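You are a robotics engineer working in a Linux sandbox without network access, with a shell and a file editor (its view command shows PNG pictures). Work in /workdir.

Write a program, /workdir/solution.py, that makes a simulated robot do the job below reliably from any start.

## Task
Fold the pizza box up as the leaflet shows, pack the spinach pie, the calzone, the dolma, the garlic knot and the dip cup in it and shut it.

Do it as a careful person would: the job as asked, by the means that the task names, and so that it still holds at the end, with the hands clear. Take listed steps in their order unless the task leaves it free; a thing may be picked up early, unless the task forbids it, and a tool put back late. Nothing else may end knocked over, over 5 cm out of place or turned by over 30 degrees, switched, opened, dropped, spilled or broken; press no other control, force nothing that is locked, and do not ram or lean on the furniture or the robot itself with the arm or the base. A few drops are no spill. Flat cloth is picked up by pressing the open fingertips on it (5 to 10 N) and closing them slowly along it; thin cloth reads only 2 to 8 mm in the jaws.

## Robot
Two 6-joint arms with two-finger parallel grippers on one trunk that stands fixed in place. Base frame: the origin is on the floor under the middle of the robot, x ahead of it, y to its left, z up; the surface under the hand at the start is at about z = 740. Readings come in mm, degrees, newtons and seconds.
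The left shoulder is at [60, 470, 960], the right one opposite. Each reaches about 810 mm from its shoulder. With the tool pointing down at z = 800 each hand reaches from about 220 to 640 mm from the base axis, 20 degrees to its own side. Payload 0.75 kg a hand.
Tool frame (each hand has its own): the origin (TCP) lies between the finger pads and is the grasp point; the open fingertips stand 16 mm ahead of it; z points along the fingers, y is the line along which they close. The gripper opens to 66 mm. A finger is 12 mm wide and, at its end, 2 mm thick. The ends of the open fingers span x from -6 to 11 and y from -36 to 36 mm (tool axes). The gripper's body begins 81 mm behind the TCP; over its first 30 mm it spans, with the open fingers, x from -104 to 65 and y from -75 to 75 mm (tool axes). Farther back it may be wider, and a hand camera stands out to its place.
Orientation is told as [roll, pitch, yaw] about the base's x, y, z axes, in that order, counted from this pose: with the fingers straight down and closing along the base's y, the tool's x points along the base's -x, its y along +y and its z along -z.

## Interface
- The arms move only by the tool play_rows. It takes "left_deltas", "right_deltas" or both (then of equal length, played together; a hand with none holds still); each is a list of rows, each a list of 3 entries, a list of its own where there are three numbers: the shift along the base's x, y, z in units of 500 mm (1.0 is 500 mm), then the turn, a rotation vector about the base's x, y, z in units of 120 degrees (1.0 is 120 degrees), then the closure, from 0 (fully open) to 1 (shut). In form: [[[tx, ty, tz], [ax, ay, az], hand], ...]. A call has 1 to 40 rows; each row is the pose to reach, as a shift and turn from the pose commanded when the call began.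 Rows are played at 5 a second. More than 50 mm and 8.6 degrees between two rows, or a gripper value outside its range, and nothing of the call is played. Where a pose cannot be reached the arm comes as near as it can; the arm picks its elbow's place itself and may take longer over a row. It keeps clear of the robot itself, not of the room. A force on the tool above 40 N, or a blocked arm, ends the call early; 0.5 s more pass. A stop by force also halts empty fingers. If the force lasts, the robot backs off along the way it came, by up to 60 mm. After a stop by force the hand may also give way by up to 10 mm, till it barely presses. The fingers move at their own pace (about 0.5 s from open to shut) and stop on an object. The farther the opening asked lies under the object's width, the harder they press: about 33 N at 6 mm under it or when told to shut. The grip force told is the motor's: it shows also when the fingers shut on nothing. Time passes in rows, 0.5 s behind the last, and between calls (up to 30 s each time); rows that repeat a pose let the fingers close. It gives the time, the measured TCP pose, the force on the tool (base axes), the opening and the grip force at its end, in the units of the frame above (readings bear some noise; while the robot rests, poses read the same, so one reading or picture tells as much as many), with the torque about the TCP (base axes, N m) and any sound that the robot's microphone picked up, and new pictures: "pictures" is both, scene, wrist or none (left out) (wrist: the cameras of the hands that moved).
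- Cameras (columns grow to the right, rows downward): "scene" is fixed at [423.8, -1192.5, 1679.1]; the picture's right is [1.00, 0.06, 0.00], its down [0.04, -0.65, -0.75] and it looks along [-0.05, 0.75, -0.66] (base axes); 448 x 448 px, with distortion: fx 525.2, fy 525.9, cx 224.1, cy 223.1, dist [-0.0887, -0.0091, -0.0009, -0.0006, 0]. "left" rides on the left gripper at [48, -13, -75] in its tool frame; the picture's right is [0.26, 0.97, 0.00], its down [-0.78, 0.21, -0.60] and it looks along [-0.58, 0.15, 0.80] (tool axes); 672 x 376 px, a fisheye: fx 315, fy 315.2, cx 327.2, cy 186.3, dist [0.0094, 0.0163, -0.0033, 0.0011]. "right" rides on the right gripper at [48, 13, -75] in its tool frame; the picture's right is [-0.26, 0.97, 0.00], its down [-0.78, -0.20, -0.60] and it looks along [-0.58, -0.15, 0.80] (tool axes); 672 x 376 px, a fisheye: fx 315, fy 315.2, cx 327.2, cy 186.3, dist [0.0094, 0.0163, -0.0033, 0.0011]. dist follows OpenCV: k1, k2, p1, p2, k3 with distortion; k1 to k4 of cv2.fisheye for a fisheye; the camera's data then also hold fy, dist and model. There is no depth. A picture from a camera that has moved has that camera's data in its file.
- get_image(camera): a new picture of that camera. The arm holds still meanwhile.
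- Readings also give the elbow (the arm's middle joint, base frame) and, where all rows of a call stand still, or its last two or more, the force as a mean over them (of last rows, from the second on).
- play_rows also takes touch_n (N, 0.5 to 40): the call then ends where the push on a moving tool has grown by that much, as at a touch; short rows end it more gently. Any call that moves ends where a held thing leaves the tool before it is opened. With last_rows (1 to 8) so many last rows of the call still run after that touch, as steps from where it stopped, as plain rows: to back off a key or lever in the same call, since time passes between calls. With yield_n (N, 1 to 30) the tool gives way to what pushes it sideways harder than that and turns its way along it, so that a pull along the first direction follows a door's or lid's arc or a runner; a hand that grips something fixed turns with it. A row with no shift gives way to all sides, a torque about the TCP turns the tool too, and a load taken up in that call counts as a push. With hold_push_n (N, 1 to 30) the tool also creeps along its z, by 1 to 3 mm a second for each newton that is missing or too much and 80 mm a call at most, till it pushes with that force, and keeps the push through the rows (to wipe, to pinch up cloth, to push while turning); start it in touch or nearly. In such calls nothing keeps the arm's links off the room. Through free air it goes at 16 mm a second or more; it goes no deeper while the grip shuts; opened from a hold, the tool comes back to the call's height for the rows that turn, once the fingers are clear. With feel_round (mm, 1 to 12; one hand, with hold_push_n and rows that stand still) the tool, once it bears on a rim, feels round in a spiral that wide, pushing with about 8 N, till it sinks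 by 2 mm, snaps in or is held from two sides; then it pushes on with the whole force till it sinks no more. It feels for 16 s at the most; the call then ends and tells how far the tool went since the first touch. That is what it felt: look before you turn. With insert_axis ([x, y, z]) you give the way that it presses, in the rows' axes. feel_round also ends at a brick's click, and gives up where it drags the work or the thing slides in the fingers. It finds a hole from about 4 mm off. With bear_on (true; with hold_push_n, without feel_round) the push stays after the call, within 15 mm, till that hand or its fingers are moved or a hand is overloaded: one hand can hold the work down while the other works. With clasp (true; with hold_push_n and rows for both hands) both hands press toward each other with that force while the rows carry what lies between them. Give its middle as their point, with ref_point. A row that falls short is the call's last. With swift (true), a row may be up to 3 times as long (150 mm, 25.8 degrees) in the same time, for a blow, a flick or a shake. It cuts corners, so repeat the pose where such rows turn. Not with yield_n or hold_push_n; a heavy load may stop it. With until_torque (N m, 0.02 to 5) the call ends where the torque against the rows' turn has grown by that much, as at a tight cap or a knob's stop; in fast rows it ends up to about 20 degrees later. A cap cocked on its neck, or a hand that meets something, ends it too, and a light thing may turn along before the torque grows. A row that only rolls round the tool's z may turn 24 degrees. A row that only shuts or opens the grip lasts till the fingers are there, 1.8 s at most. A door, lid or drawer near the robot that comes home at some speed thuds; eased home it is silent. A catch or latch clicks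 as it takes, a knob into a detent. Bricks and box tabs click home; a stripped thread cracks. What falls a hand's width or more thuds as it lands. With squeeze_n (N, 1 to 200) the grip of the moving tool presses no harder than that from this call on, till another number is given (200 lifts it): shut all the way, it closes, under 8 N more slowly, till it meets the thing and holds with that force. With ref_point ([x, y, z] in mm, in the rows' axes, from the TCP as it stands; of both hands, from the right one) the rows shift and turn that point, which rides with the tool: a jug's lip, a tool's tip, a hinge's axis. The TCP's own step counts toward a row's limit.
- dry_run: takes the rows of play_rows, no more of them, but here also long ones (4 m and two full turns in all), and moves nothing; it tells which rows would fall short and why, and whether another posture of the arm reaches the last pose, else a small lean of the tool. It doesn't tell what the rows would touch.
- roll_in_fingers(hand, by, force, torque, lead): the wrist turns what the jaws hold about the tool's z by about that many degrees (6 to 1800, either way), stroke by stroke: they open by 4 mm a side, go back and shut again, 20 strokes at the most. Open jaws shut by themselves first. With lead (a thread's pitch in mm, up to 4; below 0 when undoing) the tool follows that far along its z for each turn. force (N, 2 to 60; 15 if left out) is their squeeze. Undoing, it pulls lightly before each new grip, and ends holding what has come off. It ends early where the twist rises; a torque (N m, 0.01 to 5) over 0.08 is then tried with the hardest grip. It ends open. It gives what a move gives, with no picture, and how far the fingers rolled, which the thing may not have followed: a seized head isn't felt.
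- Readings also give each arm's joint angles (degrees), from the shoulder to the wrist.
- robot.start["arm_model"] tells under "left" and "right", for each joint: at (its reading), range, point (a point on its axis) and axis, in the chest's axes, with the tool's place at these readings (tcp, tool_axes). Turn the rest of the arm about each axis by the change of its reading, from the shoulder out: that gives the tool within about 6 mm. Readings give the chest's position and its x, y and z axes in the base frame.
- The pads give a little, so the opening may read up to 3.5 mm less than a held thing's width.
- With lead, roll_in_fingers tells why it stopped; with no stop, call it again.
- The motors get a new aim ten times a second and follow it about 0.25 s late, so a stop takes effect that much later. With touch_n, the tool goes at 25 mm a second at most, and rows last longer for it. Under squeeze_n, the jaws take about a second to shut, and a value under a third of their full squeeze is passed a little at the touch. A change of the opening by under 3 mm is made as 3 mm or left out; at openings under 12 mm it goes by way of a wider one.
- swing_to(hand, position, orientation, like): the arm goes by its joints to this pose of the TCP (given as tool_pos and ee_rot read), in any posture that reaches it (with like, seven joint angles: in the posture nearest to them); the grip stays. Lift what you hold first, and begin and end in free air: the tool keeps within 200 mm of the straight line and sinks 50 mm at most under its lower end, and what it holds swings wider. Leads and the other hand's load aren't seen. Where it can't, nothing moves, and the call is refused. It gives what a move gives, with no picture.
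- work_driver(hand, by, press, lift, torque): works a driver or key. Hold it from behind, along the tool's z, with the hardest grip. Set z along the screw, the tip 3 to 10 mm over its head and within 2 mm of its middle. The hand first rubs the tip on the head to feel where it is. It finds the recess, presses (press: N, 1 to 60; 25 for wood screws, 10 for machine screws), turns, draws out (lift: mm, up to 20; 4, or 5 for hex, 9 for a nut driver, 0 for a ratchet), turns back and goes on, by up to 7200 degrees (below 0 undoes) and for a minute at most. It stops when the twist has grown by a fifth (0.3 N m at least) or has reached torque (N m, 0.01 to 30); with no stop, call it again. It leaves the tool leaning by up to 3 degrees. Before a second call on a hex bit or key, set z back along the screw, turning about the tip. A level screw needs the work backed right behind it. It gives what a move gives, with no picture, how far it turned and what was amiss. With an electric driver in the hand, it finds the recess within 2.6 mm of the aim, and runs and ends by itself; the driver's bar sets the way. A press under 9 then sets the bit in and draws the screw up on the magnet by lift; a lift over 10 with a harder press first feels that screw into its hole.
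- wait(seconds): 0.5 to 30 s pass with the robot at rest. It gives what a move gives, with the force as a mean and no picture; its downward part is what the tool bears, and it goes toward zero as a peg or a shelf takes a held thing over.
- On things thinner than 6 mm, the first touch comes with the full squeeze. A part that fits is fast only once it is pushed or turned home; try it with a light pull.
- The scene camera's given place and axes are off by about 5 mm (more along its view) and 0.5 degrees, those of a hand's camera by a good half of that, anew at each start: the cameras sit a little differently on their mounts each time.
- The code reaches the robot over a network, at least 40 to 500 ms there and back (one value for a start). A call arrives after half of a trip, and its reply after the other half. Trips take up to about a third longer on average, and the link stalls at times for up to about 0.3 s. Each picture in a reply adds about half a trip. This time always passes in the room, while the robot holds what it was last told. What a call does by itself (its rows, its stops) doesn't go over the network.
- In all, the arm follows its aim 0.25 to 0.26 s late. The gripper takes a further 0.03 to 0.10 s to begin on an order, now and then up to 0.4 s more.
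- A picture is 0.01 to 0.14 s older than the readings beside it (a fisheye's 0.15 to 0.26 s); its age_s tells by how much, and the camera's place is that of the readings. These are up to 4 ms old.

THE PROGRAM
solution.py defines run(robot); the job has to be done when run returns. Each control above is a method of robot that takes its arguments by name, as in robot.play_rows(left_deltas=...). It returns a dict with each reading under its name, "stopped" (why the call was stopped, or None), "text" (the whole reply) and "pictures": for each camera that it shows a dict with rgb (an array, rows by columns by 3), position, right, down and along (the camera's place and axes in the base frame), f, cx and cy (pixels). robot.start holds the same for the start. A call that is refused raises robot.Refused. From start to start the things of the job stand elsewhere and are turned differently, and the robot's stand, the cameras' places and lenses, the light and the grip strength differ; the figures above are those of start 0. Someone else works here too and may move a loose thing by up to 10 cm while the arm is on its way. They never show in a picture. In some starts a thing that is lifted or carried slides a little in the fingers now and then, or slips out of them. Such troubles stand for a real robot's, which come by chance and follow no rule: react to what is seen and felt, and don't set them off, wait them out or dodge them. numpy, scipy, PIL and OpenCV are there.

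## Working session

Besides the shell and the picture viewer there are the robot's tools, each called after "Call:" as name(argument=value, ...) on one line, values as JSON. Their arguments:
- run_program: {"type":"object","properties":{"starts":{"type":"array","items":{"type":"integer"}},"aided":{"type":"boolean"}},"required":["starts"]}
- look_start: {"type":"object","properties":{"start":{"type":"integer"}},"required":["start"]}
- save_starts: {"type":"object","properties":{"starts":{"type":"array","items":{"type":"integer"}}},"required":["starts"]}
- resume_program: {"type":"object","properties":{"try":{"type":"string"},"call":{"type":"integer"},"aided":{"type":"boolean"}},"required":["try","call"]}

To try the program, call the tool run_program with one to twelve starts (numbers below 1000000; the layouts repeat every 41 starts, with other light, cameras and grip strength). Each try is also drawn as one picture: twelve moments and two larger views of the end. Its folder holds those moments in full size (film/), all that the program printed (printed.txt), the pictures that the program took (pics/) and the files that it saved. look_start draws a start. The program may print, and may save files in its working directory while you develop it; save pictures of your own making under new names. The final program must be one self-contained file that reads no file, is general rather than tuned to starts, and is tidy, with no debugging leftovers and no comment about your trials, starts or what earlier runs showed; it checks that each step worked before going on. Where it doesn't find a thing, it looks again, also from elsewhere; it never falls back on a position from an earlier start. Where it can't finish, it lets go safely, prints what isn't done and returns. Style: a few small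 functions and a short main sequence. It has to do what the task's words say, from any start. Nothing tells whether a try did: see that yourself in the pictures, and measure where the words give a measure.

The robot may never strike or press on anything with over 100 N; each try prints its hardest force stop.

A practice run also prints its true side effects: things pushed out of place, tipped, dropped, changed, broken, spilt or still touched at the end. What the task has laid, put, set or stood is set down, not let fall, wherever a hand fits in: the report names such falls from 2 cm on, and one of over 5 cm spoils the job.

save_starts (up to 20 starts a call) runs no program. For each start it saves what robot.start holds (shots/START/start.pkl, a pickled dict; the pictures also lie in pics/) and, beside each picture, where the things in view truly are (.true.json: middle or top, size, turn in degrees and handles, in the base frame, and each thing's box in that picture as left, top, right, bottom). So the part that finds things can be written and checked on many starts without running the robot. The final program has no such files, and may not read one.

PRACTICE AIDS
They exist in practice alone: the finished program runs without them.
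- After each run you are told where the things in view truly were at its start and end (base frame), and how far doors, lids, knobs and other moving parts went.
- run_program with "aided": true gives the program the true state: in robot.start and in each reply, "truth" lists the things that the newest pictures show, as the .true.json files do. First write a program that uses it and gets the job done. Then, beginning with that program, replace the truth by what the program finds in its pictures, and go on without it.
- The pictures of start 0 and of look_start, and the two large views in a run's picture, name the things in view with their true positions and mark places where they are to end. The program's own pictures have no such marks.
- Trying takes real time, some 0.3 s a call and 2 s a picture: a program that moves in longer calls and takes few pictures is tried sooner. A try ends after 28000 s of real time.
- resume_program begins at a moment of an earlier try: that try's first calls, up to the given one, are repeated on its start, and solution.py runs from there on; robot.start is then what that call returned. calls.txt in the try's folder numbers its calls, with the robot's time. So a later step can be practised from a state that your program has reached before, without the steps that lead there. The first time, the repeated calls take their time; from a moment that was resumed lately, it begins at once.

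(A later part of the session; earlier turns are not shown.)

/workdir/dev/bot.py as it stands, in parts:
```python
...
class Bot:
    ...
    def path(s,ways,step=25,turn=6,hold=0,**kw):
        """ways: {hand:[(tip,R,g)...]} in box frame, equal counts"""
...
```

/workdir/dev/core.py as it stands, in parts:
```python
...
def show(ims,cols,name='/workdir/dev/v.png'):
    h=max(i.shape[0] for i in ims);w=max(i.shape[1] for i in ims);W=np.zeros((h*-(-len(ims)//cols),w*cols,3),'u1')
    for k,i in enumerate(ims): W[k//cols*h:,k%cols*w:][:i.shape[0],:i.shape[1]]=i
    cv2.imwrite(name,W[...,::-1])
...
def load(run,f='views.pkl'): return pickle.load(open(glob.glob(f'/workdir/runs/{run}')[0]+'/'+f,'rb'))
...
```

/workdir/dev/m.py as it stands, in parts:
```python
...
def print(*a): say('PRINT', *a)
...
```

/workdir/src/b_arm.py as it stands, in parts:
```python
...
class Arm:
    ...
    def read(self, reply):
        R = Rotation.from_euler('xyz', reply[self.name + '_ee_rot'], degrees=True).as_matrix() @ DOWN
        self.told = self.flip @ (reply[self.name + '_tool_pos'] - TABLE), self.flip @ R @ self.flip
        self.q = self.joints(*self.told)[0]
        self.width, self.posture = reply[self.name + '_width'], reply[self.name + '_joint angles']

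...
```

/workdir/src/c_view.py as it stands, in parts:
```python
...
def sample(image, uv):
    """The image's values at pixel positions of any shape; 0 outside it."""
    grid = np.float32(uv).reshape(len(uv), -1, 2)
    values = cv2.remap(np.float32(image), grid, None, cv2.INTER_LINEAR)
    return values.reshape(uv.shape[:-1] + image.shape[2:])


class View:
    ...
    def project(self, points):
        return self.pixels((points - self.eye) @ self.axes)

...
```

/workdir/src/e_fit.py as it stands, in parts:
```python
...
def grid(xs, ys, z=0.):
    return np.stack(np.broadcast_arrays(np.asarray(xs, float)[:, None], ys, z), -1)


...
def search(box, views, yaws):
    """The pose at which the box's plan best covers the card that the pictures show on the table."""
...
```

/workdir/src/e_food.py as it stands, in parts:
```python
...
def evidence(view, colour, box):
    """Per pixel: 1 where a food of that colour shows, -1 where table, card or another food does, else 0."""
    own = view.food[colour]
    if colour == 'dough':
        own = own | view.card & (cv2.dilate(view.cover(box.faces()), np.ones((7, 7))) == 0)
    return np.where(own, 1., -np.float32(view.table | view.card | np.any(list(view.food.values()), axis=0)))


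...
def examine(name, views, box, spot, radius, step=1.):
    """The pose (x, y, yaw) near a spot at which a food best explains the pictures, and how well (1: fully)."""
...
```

```bash
cd /workdir; cat > dev/sm.sh <<'E'
#!/bin/sh
# short summary of a batch: only the unusual lines
python3 - "$@" <<'P'
import glob,re,sys,os
for d in sorted(glob.glob('/workdir/runs/%s_*'%sys.argv[1]),key=lambda d:int(d.split('start')[-1])):
    if not os.path.exists(d+'/out.txt'): print(d,'no out'); continue
    L=open(d+'/out.txt').read().split('\n'); print('##',os.path.basename(d),[l for l in L if 'calls' in l]); last=None; nfit=0; seen=set()
    for i,l in enumerate(L):
        if '==' in l:
            w=l.split('== ')[1]
            if w in seen: print('  ',L[i-1][:130]); print('  AGAIN',l)
            seen.add(w); last=l; nfit=0
        elif re.search('STOP|SHORT|PRINT|GAVE|NOFIT|CARRYFAIL|Error|File',l): print('  ',l[:150],'<',(last or '')[:34])
        elif ' seek ' in l and last: print('  ',L[i-1][:90],'->',l[:90])
        elif ' fit ' in l:
            nfit+=1
            if nfit==5: print('   many fits',last,l[:60])
P
E
chmod +x dev/sm.sh; dev/sm.sh 065
```

```text
## 065_start1 ['465 calls 1120 s real']
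   256 STOP stopped in row 18 (right hand): the force on the tool passed its limit at 44 N (the readings are from after th < 243 == fold the flap up
   PRINT fold the flap up: stopped in row 18 (right hand): the force on the tool passed its limit at 44 N (the readings are from after the stop); the com < 243 == fold the flap up
   265 fit 576 0.000 [368 131 -1.] [ 4.3 2.2 -0.8] flap=14/14
  AGAIN 265 == fold the flap up
   415 fit 620 0.000 [391 27 -1.] [ 3 2.8 -0.4]
  AGAIN 415 == pack the calzone
## 065_start3 ['460 calls 1130 s real']
   304 fit 447 0.000 [411 141 2.] [-2.1 -0.1 -0.5] Nwg=40/40
  AGAIN 304 == fold the near wing up
## 065_start6 ['482 calls 1160 s real']
   79 STOP stopped in row 17 (left hand): the force on the tool passed its limit at 40 N (the readings are from after the < 35 == bring the blank within reach
   PRINT bring the blank within reach: stopped in row 17 (left hand): the force on the tool passed its limit at 40 N (the readings are from after the sto < 35 == bring the blank within reach
   88 fit 390 0.000 [394 93 2.] [0.3 5.9 0.4]
  AGAIN 88 == bring the blank within reach
   357 SHORT left hand out of reach, approached as far as the arm can: row 4 (row 4: the arm would meet the robot's body; short by 10.0 mm and 0.0 degree < 352 == pack the dip cup
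   360 CARRYFAIL dip c l cost 13 [343 55 -1.] w 66.0 < 352 == pack the dip cup
   360 CARRYFAIL dip c l cost 13 [343 55 -1.] w 66.0 -> 375 seek ('dip ', 239, -484, 0)
   378 fit 558 0.000 [390 27 -1.] [2.2 5.1 0.8] nfe=85/90
  AGAIN 378 == pack the dip cup
   383 SHORT left hand out of reach, approached as far as the arm can: row 3 (row 3: the arm would meet the robot's body; short by 4.0 mm and 0.0 degrees < 378 == pack the dip cup
   386 CARRYFAIL dip c l cost 13 [343 55 -1.] w 66.0 < 378 == pack the dip cup
   386 CARRYFAIL dip c l cost 13 [343 55 -1.] w 66.0 -> 401 seek ('dip ', 239, -484, 0)
   404 fit 558 0.000 [390 27 -1.] [2.1 5.1 0.7] nfe=85/90
  AGAIN 404 == pack the dip cup
   409 SHORT left hand out of reach, approached as far as the arm can: row 3 (row 3: the arm would meet the robot's body; short by 4.0 mm and 0.0 degrees < 404 == pack the dip cup
   412 CARRYFAIL dip c l cost 13 [343 55 -1.] w 66.0 < 404 == pack the dip cup
   412 CARRYFAIL dip c l cost 13 [343 55 -1.] w 66.0 -> 427 seek ('dip ', 238, -484, 0)
   430 fit 563 0.000 [390 27 -1.] [2.1 5 0.8] nfe=85/90
  AGAIN 430 == pack the dip cup
   435 SHORT left hand out of reach, approached as far as the arm can: row 3 (row 3: the arm would meet the robot's body; short by 3.0 mm and 0.0 degrees < 430 == pack the dip cup
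   438 CARRYFAIL dip c l cost 13 [343 55 -1.] w 65.6 < 430 == pack the dip cup
   438 CARRYFAIL dip c l cost 13 [343 55 -1.] w 65.6 -> 453 seek ('dip ', 238, -484, 0)
   456 fit 560 0.000 [390 27 -1.] [2.1 5.1 0.7] nfe=85/90
  AGAIN 456 == pack the dip cup
   461 SHORT left hand out of reach, approached as far as the arm can: row 3 (row 3: the arm would meet the robot's body; short by 4.0 mm and 0.0 degrees < 456 == pack the dip cup
   464 CARRYFAIL dip c l cost 13 [343 55 -1.] w 65.8 < 456 == pack the dip cup
   464 CARRYFAIL dip c l cost 13 [343 55 -1.] w 65.8 -> 479 seek ('dip ', 238, -484, 0)
   GAVE UP could not pack the dip cup in 5 tries < 456 == pack the dip cup
## 065_start7 ['554 calls 1297 s real']
   25 CARRYFAIL spina l cost 32 [400 464 0.] w 64.3 < 17 == bring the blank within reach
   25 CARRYFAIL spina l cost 32 [400 464 0.] w 64.3 -> 38 seek ('spin', 266, 283, 345)
   99 NOFIT 172 0.022 [400 135 0.] [ 29.4 16.3 -11.6] < 17 == bring the blank within reach
   many fits 17 == bring the blank within reach 139 fit 407 0.000 [404 136 -0.] [-0.5 -0.6 -0.1]
   157 fit 384 0.001 [404 136 -1.] [-0.4 -0.8 0.3] ns=-1/0 nfe=1/1 nbe=1/0
  AGAIN 157 == fold the near side up
   175 fit 392 0.001 [405 137 -1.] [-0.5 -0.3 0.3] ns=-1/0 nfe=1/1 nbe=1/0
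  AGAIN 175 == fold the near side up
   310 fit 388 0.001 [349 137 2.] [-0.7 -1.2 0.3] fw=2/0 wt=-4/1 iw=-1/1
  AGAIN 310 == roll the front wall in
   398 fit 620 0.000 [409 142 2.] [ 0.2 -1.8 -0.1] Nwg=41/40
  AGAIN 398 == fold the near wing up
## 065_start12 ['300 calls 770 s real']
   196 STOP stopped in row 4 (left hand): the held thing left the tool; the commanded pose is now the measured one < 180 == roll the front wall in
   228 fit 440 0.000 [359 142 1.] [0.1 0.6 0 ] wt=90/86 Fwg=2/0
  AGAIN 228 == fold the far wing up
   246 fit 441 0.000 [359 141 2.] [ 0.1 0.6 -0 ] wt=90/86 Fwg=3/0
  AGAIN 246 == fold the far wing up
   264 fit 436 0.000 [360 141 2.] [0.4 0.8 0 ] wt=90/86 Fwg=3/0
  AGAIN 264 == fold the far wing up
   282 fit 444 0.000 [360 140 2.] [0 0.6 0.2] wt=90/85 Fwg=3/0
  AGAIN 282 == fold the far wing up
   GAVE UP could not fold the far wing up in 5 tries < 282 == fold the far wing up
## 065_start19 ['464 calls 1137 s real']
   many fits 17 == bring the blank within reach 92 fit 468 0.001 [400 133 -1.] [ 2 -3.3 0.1]
   261 fit 581 0.000 [363 145 -0.] [ 2.1 -3.8 -0.4] flap=-2/4
  AGAIN 261 == fold the flap up
   410 STOP stopped in row 5 (left hand): the held thing left the tool; the commanded pose is now the measured one < 400 == pack the calzone
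   410 CARRYFAIL calzo l cost 0 [363 71 179.] w 23.0 < 400 == pack the calzone
   PRINT pack the calzone: not to be seen: calzone < 400 == pack the calzone
   GAVE UP not to be seen: calzone < 400 == pack the calzone
## 065_start22 ['468 calls 1172 s real']
   66 NOFIT 38 0.120 [400 135 0.] [ 27 26.3 -15 ] < 17 == bring the blank within reach
   many fits 17 == bring the blank within reach 106 fit 429 0.001 [403 135 1.] [-5.2 -1.1 -0.4]
   302 fit 516 0.000 [410 144 1.] [-5 -3 -0.9] Nwg=64/40
  AGAIN 302 == fold the near wing up
   320 fit 507 0.000 [397 129 0.] [-5 -2.2 -0.2] Nwg=29/30
  AGAIN 320 == fold the near wing up
## 065_start25 ['476 calls 1140 s real']
   74 STOP stopped in row 10 (right hand): the force on the tool passed its limit at 40 N (the readings are from after th < 17 == bring the blank within reach
   PRINT bring the blank within reach: stopped in row 10 (right hand): the force on the tool passed its limit at 40 N (the readings are from after the st < 17 == bring the blank within reach
   83 fit 419 0.001 [420 118 -10.] [ 3.2 2.2 -0.1]
  AGAIN 83 == bring the blank within reach
   319 fit 509 0.000 [409 138 1.] [ 3.2 2 -0.2] nfe=85/90 Nwg=45/42
  AGAIN 319 == fold the near wing up
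```

```bash
cd /workdir; grep -v "^ " runs/065_start12/log.txt | awk '$1>=190 && $1<=226' | cut -c1-100; echo; grep -v "^ " runs/065_start3/log.txt | awk '$1>=285 && $1<=320' | cut -c1-100
```

```text
190 F [ -0 143 74.] e[-0 0.4 -0.2] F[-0 -2 0.] w0.0 
191 F [ 0 103 65.] e[ 0 -1.6 0.9] F[-0 -2 -2.] w59.6 
192 F [ 0 80 53.] e[-0.2 3.2 -2.3] F[-0 -1 -3.] w42.8 
193 F [-0 85 11.] e[0.9 0.8 0.9] F[-0 4 -2.] w27.6 
194 F [-0 85 3.] e[-1.5 -0.6 -2.4] F[ 0 0 -7.] w27.6 
195 F [-0 86 5.] e[-1.4 -1.5 -1.3] F[0 0 0.] w28.2 
197 F [ 0 95 4.] e[-0.1 -2.2 2.3] F[ 0 0 -4.] w8.4 
198 F [-0 94 5.] e[ 1.4 -1.2 2.5] F[ 0 0 -10.] w9.6 
199 F [-0 94 5.] e[-2.1 1.3 -1.6] F[ 0 0 -10.] w9.2 
200 F [-0 94 5.] e[ 2.6 -0.8 2.8] F[ 0 0 -10.] w9.2 click, click
201 F [ 0 93 75.] e[ 3.7 -3.4 5.2] F[0 0 0.] w26.2 
202 F [-0 91 53.] e[ 2.4 -3.1 6 ] F[0 0 0.] w0.0 
203 F [-0 91 52.] e[-0.7 -0.3 -0.7] F[ 0 0 -22.] w0.0 
204 F [ 0 92 80.] e[ 3.7 -3.4 5.6] F[0 0 0.] w0.0 
205 F [ 0 92 88.] e[ 3.7 -3 4.6] F[0 0 0.] w0.0 
207 F [ -0 170 170.] e[ 1.8 -1 1.9] F[0 0 0.] w66.0 
209 K [ 0 -330 170.] e[10.2 12.7 33 ] F[0 0 0.] w66.0 
211 F [ -35 -230 20.] e[-3.9 -0 -1.9] F[0 0 0.] w56.0 
212 F [ -35 -230 4.] e[-1.1 -1.7 0.4] F[ 0 0 -22.] w56.0 
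213 K [ 104 -255 24.] e[11.1 12.7 35.4] F[0 0 0.] w58.0 
214 K [ 104 -255 12.] e[11 12.1 34.5] F[0 0 0.] w58.0 
214 F [ -35 -230 4.] e[-1.1 -1.7 0.3] F[ 0 0 -22.] w56.0 
215 K [ 104 -255 4.] e[ 8.4 9.7 27.1] F[ 0 0 -4.] w58.0 
215 F [ -35 -230 4.] e[-1.1 -1.7 0.3] F[ 0 0 -22.] w56.0 
216 K [ 98 -255 4.] e[-31.2 40.1 21.2] F[-16 -0 -2.] w58.0 
216 F [ -35 -230 4.] e[-1.1 -1.4 0.2] F[ 9 -0 -22.] w56.0 
217 K [ 84 -255 33.] e[-29.6 35.5 19.1] F[-16 0 -5.] w57.6 
217 F [ -35 -230 4.] e[-1.1 -1.4 0.2] F[ 9 -0 -22.] w56.0 
218 K [ 101 -255 29.] e[10.7 12.7 34.6] F[0 0 0.] w58.0 
218 F [ -35 -230 4.] e[-1 -1.7 0.3] F[ 0 0 -22.] w56.0 
219 K [ 98 -260 32.] e[11.8 13.2 33.1] F[0 0 0.] w61.0 
220 K [ 98 -260 20.] e[11 12.3 34.3] F[0 0 0.] w61.0 
220 F [ -35 -230 4.] e[-1.1 -1.7 0.3] F[ 0 0 -22.] w56.0 
221 K [ 98 -260 12.] e[ 7.5 9.6 27.3] F[ 0 0 -4.] w61.0 
221 F [ -35 -230 4.] e[-1.1 -1.7 0.5] F[ 0 0 -22.] w56.0 
222 K [ 91 -260 12.] e[-30.2 37.1 22.1] F[-16 -0 -2.] w61.0 
222 F [ -35 -230 4.] e[-1 -1.5 0.3] F[ 9 -0 -22.] w56.0 
223 K [ 46 -259 26.] e[-3.8 13.8 20.4] F[-3 -0 -8.] w20.4 
223 F [ -35 -230 4.] e[-1 -1.6 0.3] F[ 2 0 -22.] w56.0 
225 K [ 67 -259 78.] e[11.2 14.3 32.4] F[0 0 0.] w20.4 
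225 F [ -35 -230 4.] e[-0.9 -1.7 0.4] F[ 0 0 -22.] w56.0 
226 K [ 0 -330 170.] e[10.5 11.1 33.3] F[0 0 0.] w65.6 

285 K [ 0 -330 170.] e[ 1.1 0.4 -0.7] F[0 0 0.] w66.0 
287 F [ 27 -230 20.] e[-1.8 -1.2 0.1] F[0 0 0.] w49.9 
288 F [ 27 -230 4.] e[-1.8 -1.6 0.4] F[ 0 0 -22.] w49.9 
289 K [-104 -255 24.] e[0.1 0.6 0.4] F[0 0 0.] w58.0 
290 K [-104 -255 12.] e[0.3 0.1 0.2] F[0 0 0.] w58.0 
290 F [ 27 -230 4.] e[-1.8 -1.8 0.3] F[ 0 0 -22.] w49.9 
291 K [-104 -255 4.] e[-1.2 -1.9 -1.4] F[ 0 0 -4.] w58.0 
291 F [ 27 -230 4.] e[-1.7 -1.8 0.3] F[ 0 0 -22.] w49.9 
292 K [ -98 -255 4.] e[ 2.5 -3.6 -1.1] F[16 0 -2.] w60.1 
292 F [ 27 -230 4.] e[-1.6 -2.3 0.2] F[ -9 -0 -22.] w49.9 
293 K [ -87 -255 27.] e[-5 -3.3 -7.8] F[16 0 -5.] w60.4 
293 F [ 27 -230 4.] e[-1.5 -2.2 0.2] F[ -9 0 -22.] w49.8 
294 K [-103 -255 23.] e[ 0.9 -0.3 0.4] F[0 0 0.] w58.0 
294 F [ 27 -230 4.] e[-1.8 -1.8 0.3] F[ 0 0 -22.] w49.8 
295 K [-101 -260 26.] e[-0 1.5 0.4] F[0 0 0.] w61.0 
296 K [-101 -260 14.] e[0 0.2 0.8] F[0 0 0.] w61.0 
296 F [ 27 -230 4.] e[-1.8 -1.8 0.3] F[ 0 0 -22.] w49.8 
297 K [-101 -260 6.] e[-1.1 -2.1 -0.3] F[ 0 0 -4.] w61.0 
297 F [ 27 -230 4.] e[-1.7 -1.8 0.3] F[ 0 0 -22.] w49.8 
298 K [ -94 -260 6.] e[-0 -2.6 -0.5] F[16 0 -2.] w61.2 
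298 F [ 27 -230 4.] e[-1.5 -2.3 0.2] F[ -9 -0 -22.] w49.8 
299 K [ -54 -259 14.] e[-12.3 1.1 -7.6] F[ 3 -0 -8.] w20.6 
299 F [ 27 -230 4.] e[9.1 5 0.4] F[ -2 -0 -22.] w49.2 
301 K [ -75 -259 66.] e[-0.4 -0.9 -1.3] F[0 0 0.] w19.6 
301 F [ 27 -230 4.] e[9.5 4.6 0.1] F[ 0 0 -22.] w49.4 
302 K [ 0 -330 170.] e[ 0.6 1 -0.1] F[0 0 0.] w65.8 
303 F [ -0 170 170.] e[-0.4 0.4 -0.2] F[0 0 0.] w65.8 
305 F [410 161 20.] e[-0.5 -0.4 0.2] F[0 0 0.] w0.0 
306 F [410 161 4.] e[-2.8 2.1 -2.2] F[ 0 0 -10.] w0.0 
307 K [418 -89 20.] e[ 0.1 -0.1 0.3] F[0 0 0.] w0.0 
308 K [418 -89 4.] e[-2.4 -0.9 -1.9] F[ 0 0 -10.] w0.0 
309 F [393 151 4.] e[-2.8 2.7 -2 ] F[ -3 -2 -10.] w0.0 
309 K [392 -97 4.] e[-1.3 -3 -1.6] F[ -3 -1 -10.] w0.0 
310 F [393 151 29.] e[-0.1 0.9 -1.2] F[0 0 0.] w0.0 
310 K [392 -97 29.] e[ 0.3 -0.3 -2 ] F[0 0 0.] w0.0 
311 F [ 0 170 170.] e[ 0.6 0.9 -0.1] F[0 0 0.] w65.5 
312 K [ 0 -330 170.] e[-0.4 0.9 -0.4] F[0 0 0.] w66.0 
314 F [ 27 -230 20.] e[-2.7 -0.7 -0.9] F[0 0 0.] w49.6 
315 F [ 27 -230 4.] e[-2.1 -1.8 0.3] F[ 0 0 -22.] w49.6 
316 K [-103 -260 27.] e[0.6 0.8 1.7] F[0 0 0.] w60.0 
317 K [-103 -260 15.] e[0.5 0.5 0.2] F[0 0 0.] w60.0 
317 F [ 27 -230 4.] e[-2 -1.9 0.3] F[ 0 0 -22.] w49.6 
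318 K [-103 -260 7.] e[-1.1 -1.5 -1.5] F[ 0 0 -4.] w59.7 
318 F [ 27 -230 4.] e[-2 -1.9 0.3] F[ 0 0 -22.] w49.6 
319 K [ -96 -260 7.] e[23.8 -7.9 4 ] F[16 0 -2.] w60.4 
319 F [ 27 -230 4.] e[-2.2 -2.5 0.2] F[ -9 -0 -22.] w49.6 
320 K [ -51 -259 20.] e[ 4.5 -5.5 -2.5] F[ 3 -0 -8.] w19.6 
320 F [ 27 -230 4.] e[-2.1 -2.1 0.1] F[ -2 -0 -22.] w49.6 
```

```bash
cd /workdir; cat > dev/fl.py <<'E'
import glob,re,sys
import numpy as np
rows={}
for d in sorted(glob.glob('/workdir/runs/%s_*'%sys.argv[1]),key=lambda d:int(d.split('start')[-1])):
    O=[l for l in open(d+'/out.txt').read().split('\n')]
    marks=[(int(l.split()[0]),l.split('== ')[1],i) for i,l in enumerate(O) if '==' in l]+[(9999,'',len(O))]
    L=[l for l in open(d+'/log.txt').read().split('\n') if l and l[0]!=' ']
    for (a,w,i),(b,_,j) in zip(marks,marks[1:]):
        m=re.match('fold the (.*) up',w)
        if not m: continue
        who='F' if 'side' in w else 'K'
        P=[]
        for l in L:
            n=int(l.split()[0])
            if a<n<=b and l.split()[1]==who:
                g,e,f=[np.array(x.split(),float) for x in re.findall(r'\[(.*?)\]',l)]
                if abs(f[:2]).max()>=1 and f[2]!=-10: P.append(e.round().astype(int))
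        res=re.findall(r'(?:ns|fs|Fwg|Nwg|flap)=\S+',[l for l in O[i:j] if ' fit ' in l][-1]) if any(' fit ' in l for l in O[i:j]) else ''
        rows.setdefault(m[1],[]).append('%3s '%d.split('start')[-1]+' '.join('%12s'%str(p.tolist()).replace(' ','') for p in P)+' '+' '.join(res))
for k,v in rows.items():
    if len(sys.argv)>2 and k not in sys.argv[2:]: continue
    print(k); print('\n'.join(v))
E
python3 dev/fl.py 065
```

```text
near side
  1      [4,3,1]    [-4,3,-5]      [1,2,0]      [3,0,3] ns=94/92
  3     [1,5,-2]    [-3,5,-4]      [2,4,0]      [2,1,3] ns=96/94
  6      [3,3,0]    [-4,5,-6]      [2,2,1]      [2,0,2] ns=95/93
  7     [2,4,-1]    [28,14,2]      [0,3,0]    [5,13,-8] ns=-1/0
  7    [24,11,4]    [25,13,2]     [23,8,5]    [5,13,-8] ns=-1/0
  7      [3,3,1]     [0,4,-2]     [1,4,-1]      [4,2,2] ns=94/93
 12     [2,3,-1]    [29,16,2]      [2,3,0]      [2,0,3] ns=94/93
 19     [3,4,-1]    [27,15,2]      [0,1,0]      [1,0,3] ns=94/92
 22     [1,4,-2]    [-4,4,-5]      [2,3,0]      [1,0,2] ns=96/94
 25     [3,4,-1]    [28,18,2]      [1,2,0]      [1,0,3] ns=94/92
far side
  1     [-1,1,0]      [0,4,0]     [-5,0,1]      [2,0,3] fs=97/95
  3    [-2,1,-1]     [1,3,-2]     [-3,0,0]     [1,-1,3] fs=97/96
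  6     [-1,0,0]      [0,1,0]     [-3,0,0]      [2,0,3] fs=97/96
  7    [-2,1,-2]      [0,2,0]     [-4,0,0]      [2,0,4] fs=97/95
 12    [-1,1,-1]     [0,3,-1]     [-3,0,0]     [1,-1,4] fs=97/95
 19    [-2,0,-1]      [0,2,0]     [-4,1,1]      [3,1,4] fs=97/95
 22    [-2,0,-2]     [-1,2,0]     [-4,0,0]     [2,-1,3] fs=98/96
 25     [0,2,-1]      [0,4,0]     [-3,1,1]      [3,2,3] fs=96/94
far wing
  1    [1,-4,-1]    [2,-5,-3]    [-1,-2,0]    [-5,0,-3] Fwg=99/101
  3    [1,-1,-1]    [2,-2,-2]     [-2,0,0]    [-3,2,-2] Fwg=97/98
  6      [0,0,0]    [1,-3,-2]     [-2,0,0]    [-3,2,-1] Fwg=96/97
  7      [0,0,0]    [0,-3,-1]     [-2,0,0]     [-2,2,0] Fwg=95/95
 12  [-31,40,21]  [-30,36,19]  [-30,37,22]   [-4,14,20] Fwg=2/0
 12  [-30,40,21]  [-29,36,19]  [-29,37,21]   [-2,15,24] Fwg=3/0
 12  [-31,40,21]  [-29,36,19]  [-30,37,21]   [-2,15,23] Fwg=3/0
 12  [-30,40,22]  [-30,36,19]  [-29,37,21]   [-2,15,22] Fwg=3/0
 12  [-30,40,21]  [-30,37,18]  [-30,37,21]   [-2,15,24] Fwg=3/0
 19    [0,-2,-1]    [2,-5,-5]    [-2,-1,1]    [-3,1,-2] Fwg=97/98
 22      [0,1,0]    [0,-3,-3]     [-3,1,0]     [-2,2,0] Fwg=97/97
 25    [0,-3,-2]    [1,-5,-1]     [-2,0,0]    [-4,2,-4] Fwg=102/102
flap
  1    [-4,2,-1]   [-13,25,3]    [-2,-3,0] flap=14/14
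  1    [-3,2,-1]    [-1,12,4] flap=71/69
  3    [-3,2,-1]   [-3,-2,-3]     [-2,1,0]    [-1,10,4] flap=68/67
  6    [-3,1,-1]   [-3,-3,-4]     [-2,1,0]    [-1,11,4] flap=65/66
  7    [-4,3,-1]   [-4,-2,-3]     [-3,1,0]    [-1,11,4] flap=69/69
 19     [-7,4,0]   [-14,28,3]    [-2,-2,0]    [-6,12,3] flap=-2/4
 19    [-5,3,-1]    [-6,13,3]    [-7,23,6]    [-3,11,4] flap=72/71
 22     [-4,3,0]   [-4,-3,-5]     [-2,1,0]    [-2,10,4] flap=68/68
 25    [-2,1,-2]   [-2,-1,-1]     [-4,0,0]    [-1,10,4] flap=69/67
near wing
  1    [2,-4,-1]   [-4,-4,-5]     [1,-3,0]      [4,1,1] Nwg=91/93
  3    [2,-4,-1]   [-5,-3,-8]     [0,-3,0]   [-12,1,-8] Nwg=40/40
  3    [24,-8,4]    [4,-6,-2] Nwg=93/94
  6    [1,-3,-1]   [-4,-2,-6]     [1,-3,0]      [3,1,1] Nwg=91/93
  7    [1,-4,-1]   [-5,-4,-8]     [1,-3,0]   [-14,1,-6] Nwg=41/40
  7    [23,-9,4]    [7,-5,-2] Nwg=94/95
 19     [3,-2,0]   [-3,-2,-4]     [1,-3,0]     [4,-1,0] Nwg=96/96
 22     [2,-3,0]   [-5,-4,-9]     [1,-3,0]   [-11,0,-8] Nwg=64/40
 22    [2,-7,-6] Nwg=29/30
 22    [24,-8,4]    [5,-3,-2] Nwg=94/94
 25    [3,-6,-1]   [-5,-6,-8]    [0,-2,-1]   [-15,3,-7] Nwg=45/42
 25    [24,-9,4]    [6,-5,-2] Nwg=92/94
```

```bash
cd /workdir; python3 - <<'E'
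import pickle
for run,ns in (('065_start6',(79,356,357,383)),('065_start25',(74,)),('065_start1',(256,)),('065_start19',(409,410))):
    t=pickle.load(open('runs/%s/tape.pkl'%run,'rb'))
    for n,name,r in t:
        if n in ns:
            for h in ('left','right'):
                if n in (79,74,256) or h=='left': print(run,n,h,*[r[h+'_'+k] for k in ('tool_pos','ee_rot','wrist_force','joint angles','width')],r.get('heard'))
E
grep -v "^ " runs/065_start6/log.txt | awk '$1>=74 && $1<=80' | cut -c1-100;grep -v "^ " runs/065_start25/log.txt | awk '$1>=70 && $1<=75' | cut -c1-100; sed -n '/pack the calzone/,$p' runs/065_start19/out.txt | cut -c1-150; grep -v "^ " runs/065_start19/log.txt | awk '$1>=403 && $1<=411' | cut -c1-100
```

```text
065_start6 79 left [397.2, 116.6, 756.2] [1.8, -6.5, -92.7] [4.1, -4.5, 1.2] [44.9, 40.5, 0.0, 90.0, 5.1, 43.9, -51.2] 0.0 None
065_start6 79 right [395.3, -164.9, 762.6] [-0.9, -10.6, 89.4] [-4.2, -3.2, 1.6] [39.0, 34.3, 0.0, 101.7, 12.5, 37.3, -59.9] 0.0 None
065_start6 356 left [234.4, 492.9, 806.9] [-2.1, -11.9, 146.2] [1.1, -0.2, 3.3] [1.8, -1.3, 0.0, 150.9, -12.6, 40.0, 158.0] 66.0 None
065_start6 357 left [234.1, 491.3, 785.5] [-1.8, -11.7, 145.4] [1.2, -1.1, 5.2] [2.0, 4.1, 0.0, 151.7, -14.1, 33.8, 159.5] 66.0 None
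065_start6 383 left [233.0, 491.3, 787.0] [-2.0, -11.7, 145.4] [2.5, 0.3, 6.4] [2.1, 3.6, 0.0, 152.0, -14.3, 34.0, 159.7] 66.0 None
065_start25 74 left [406.7, 178.0, 762.9] [-1.8, -10.3, -85.6] [-4.4, 3.1, 1.7] [36.2, 35.1, 0.0, 99.8, 13.9, 40.6, -59.9] 0.0 None
065_start25 74 right [381.0, -108.6, 759.7] [0.7, -8.3, 89.4] [3.8, 6.2, 2.1] [45.8, 39.5, 0.0, 91.4, 8.9, 43.9, -49.8] 0.2 None
065_start1 256 left [360.9, -50.2, 766.8] [-5.7, -28.8, -84.8] [-0.7, 2.6, 5.1] [53.6, 51.4, 0.0, 70.7, 31.2, 39.9, -53.8] 55.4 None
065_start1 256 right [358.4, -217.9, 783.3] [8.0, 1.1, -4.7] [-0.2, -1.2, -0.1] [36.8, 24.5, 0.0, 114.7, 11.3, 36.8, 32.7] 50.1 None
065_start19 409 left [359.7, 77.7, 825.0] [-0.3, -0.9, -178.6] [-3.2, 5.5, 0.3] [52.4, 37.5, 0.0, 79.8, 0.6, 63.6, -126.5] 40.0 None
065_start19 410 left [358.9, 79.0, 786.8] [-0.8, -1.3, -178.8] [-1.8, 2.1, 2.0] [52.4, 41.3, 0.0, 80.8, 0.6, 59.3, -126.8] 23.0 None
74 K [ 400 -468 79.] e[-0.5 -0.5 0.5] F[0 0 0.] w66.0 
75 F [357 10 20.] e[0.2 0 0.6] F[0 0 0.] w0.0 
76 F [357 10 4.] e[-1.7 0.9 0.3] F[ 0 0 -10.] w0.0 
77 K [ 381 -269 20.] e[-1.6 -0.6 -0.6] F[0 0 0.] w0.0 
78 K [ 381 -269 4.] e[-4.8 -3.1 -4 ] F[ 0 0 -10.] w0.0 
80 F [394 178 51.] e[-0.9 -1.1 -4.2] F[0 0 0.] w7.9 
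70 F [447 116 20.] e[ 0.9 -0 0.2] F[0 0 0.] w0.0 
71 F [447 116 4.] e[-1.5 1.7 -1.1] F[ 0 0 -10.] w0.0 
72 K [ 342 -143 20.] e[-0.5 0.7 -1 ] F[0 0 0.] w0.0 
73 K [ 342 -143 4.] e[-3.9 -1.1 -1.6] F[ 0 0 -10.] w0.0 
75 F [409 184 49.] e[ 0.2 -1.7 -5.4] F[0 0 0.] w8.0 
400 == pack the calzone
402 see calzo [424 550 55.] 0.89 d=4 [ 3 -5.] 
410 STOP stopped in row 5 (left hand): the held thing left the tool; the commanded pose is now the measured one
410 CARRYFAIL calzo l cost 0 [363 71 179.] w 23.0
PRINT pack the calzone: not to be seen: calzone
440 fit 667 0.000 [398 33 -1.] [ 2.1 -3.5 -0.2]
GAVE UP not to be seen: calzone
464 calls 1137 s real
403 F [424 550 64.] e[0.1 0.2 0.9] F[0 0 0.] w58.9 
404 F [424 550 44.] e[-1 -0.6 -1 ] F[0 0 0.] w58.9 
405 F [424 550 4.] e[-0.4 -0.8 -0.1] F[0 0 0.] w58.9 
406 F [424 550 4.] e[-2.1 -1.6 -1.9] F[0 0 0.] w40.3 
407 F [424 550 64.] e[ 0.6 -1.1 -0.9] F[0 0 0.] w40.3 
409 F [363 71 68.] e[-1.3 -0.5 -0.2] F[0 0 0.] w40.0 
411 F [361 71 88.] e[-0.4 0.1 -4.7] F[0 0 0.] w0.0 
```

View /workdir/runs/065_start6/film.png

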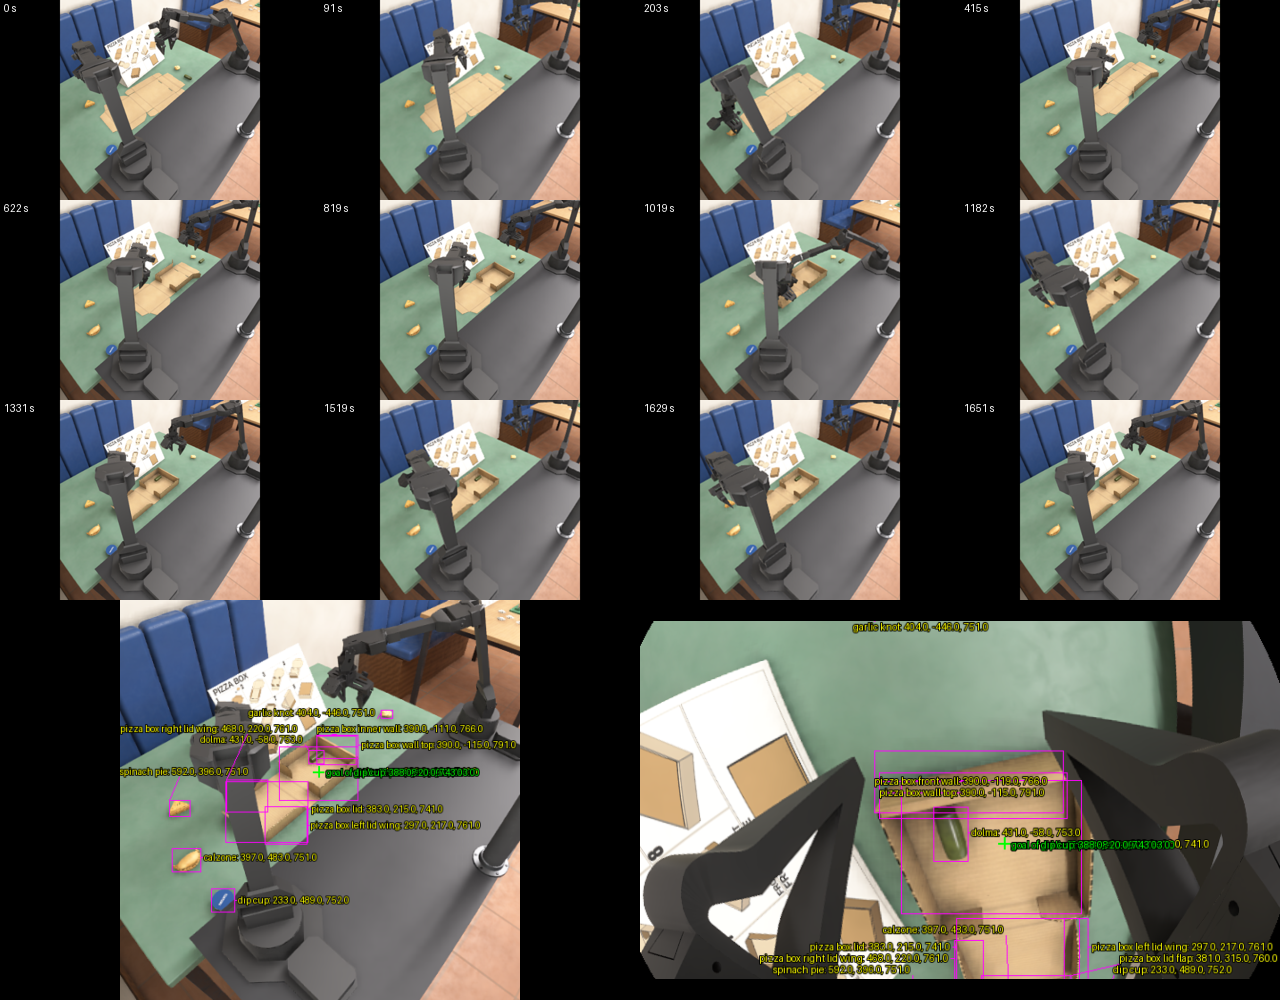

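```bash
cd /workdir/dev; ls ../runs/065_start19/seek*; cat > w5.py <<'E'
from core import *
job, views, T = load('065_start19', sys.argv[1])
print(job.foods, len(views))
ims = []
for v in views[:11]:
    P = grid(np.arange(300, 500, 1.), np.arange(-70, 130, 1.), 14.)
    im = np.uint8(sample(v.picture['rgb'], v.project(P)))[::-1, ::-1]
    e = sample(evidence(v, 'dough', job.box), v.project(P))[::-1, ::-1]
    ims += [np.vstack([im, np.uint8(np.dstack([127 + 127 * e] * 3))])]
show(ims, 6)
for n in ('calzone', 'spinach pie', 'garlic knot'): print(n, examine(n, views, job.box, T[n]['centre'], 24, 2.), T[n]['centre'])
E
python3 w5.py $(basename $(ls ../runs/065_start19/seek* | sed -n 2p))
```

```text
../runs/065_start19/seek017.pkl
../runs/065_start19/seek426.pkl
../runs/065_start19/seek437.pkl
../runs/065_start19/seek453.pkl
../runs/065_start19/seek464.pkl
{'dolma': array([438.3, -19.8,  90. ]), 'dip cup': array([349. ,   1.2,   0. ]), 'spinach pie': array([433.2,  63.7,  -0. ]), 'calzone': array([423.7, 550.3,  55. ]), 'garlic knot': array([400.4,  -8.6,   0. ])} 11
calzone (array([365.,  64., 185.]), np.float64(0.6141561725172888)) [360.0, 74.0, 754.0]
spinach pie (array([440.,  63., 355.]), np.float64(0.7609065348948791)) [436.0, 71.0, 754.0]
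garlic knot (array([395.,  -5.,   0.]), np.float64(0.6832731275387851)) [394.0, -6.0, 754.0]
```

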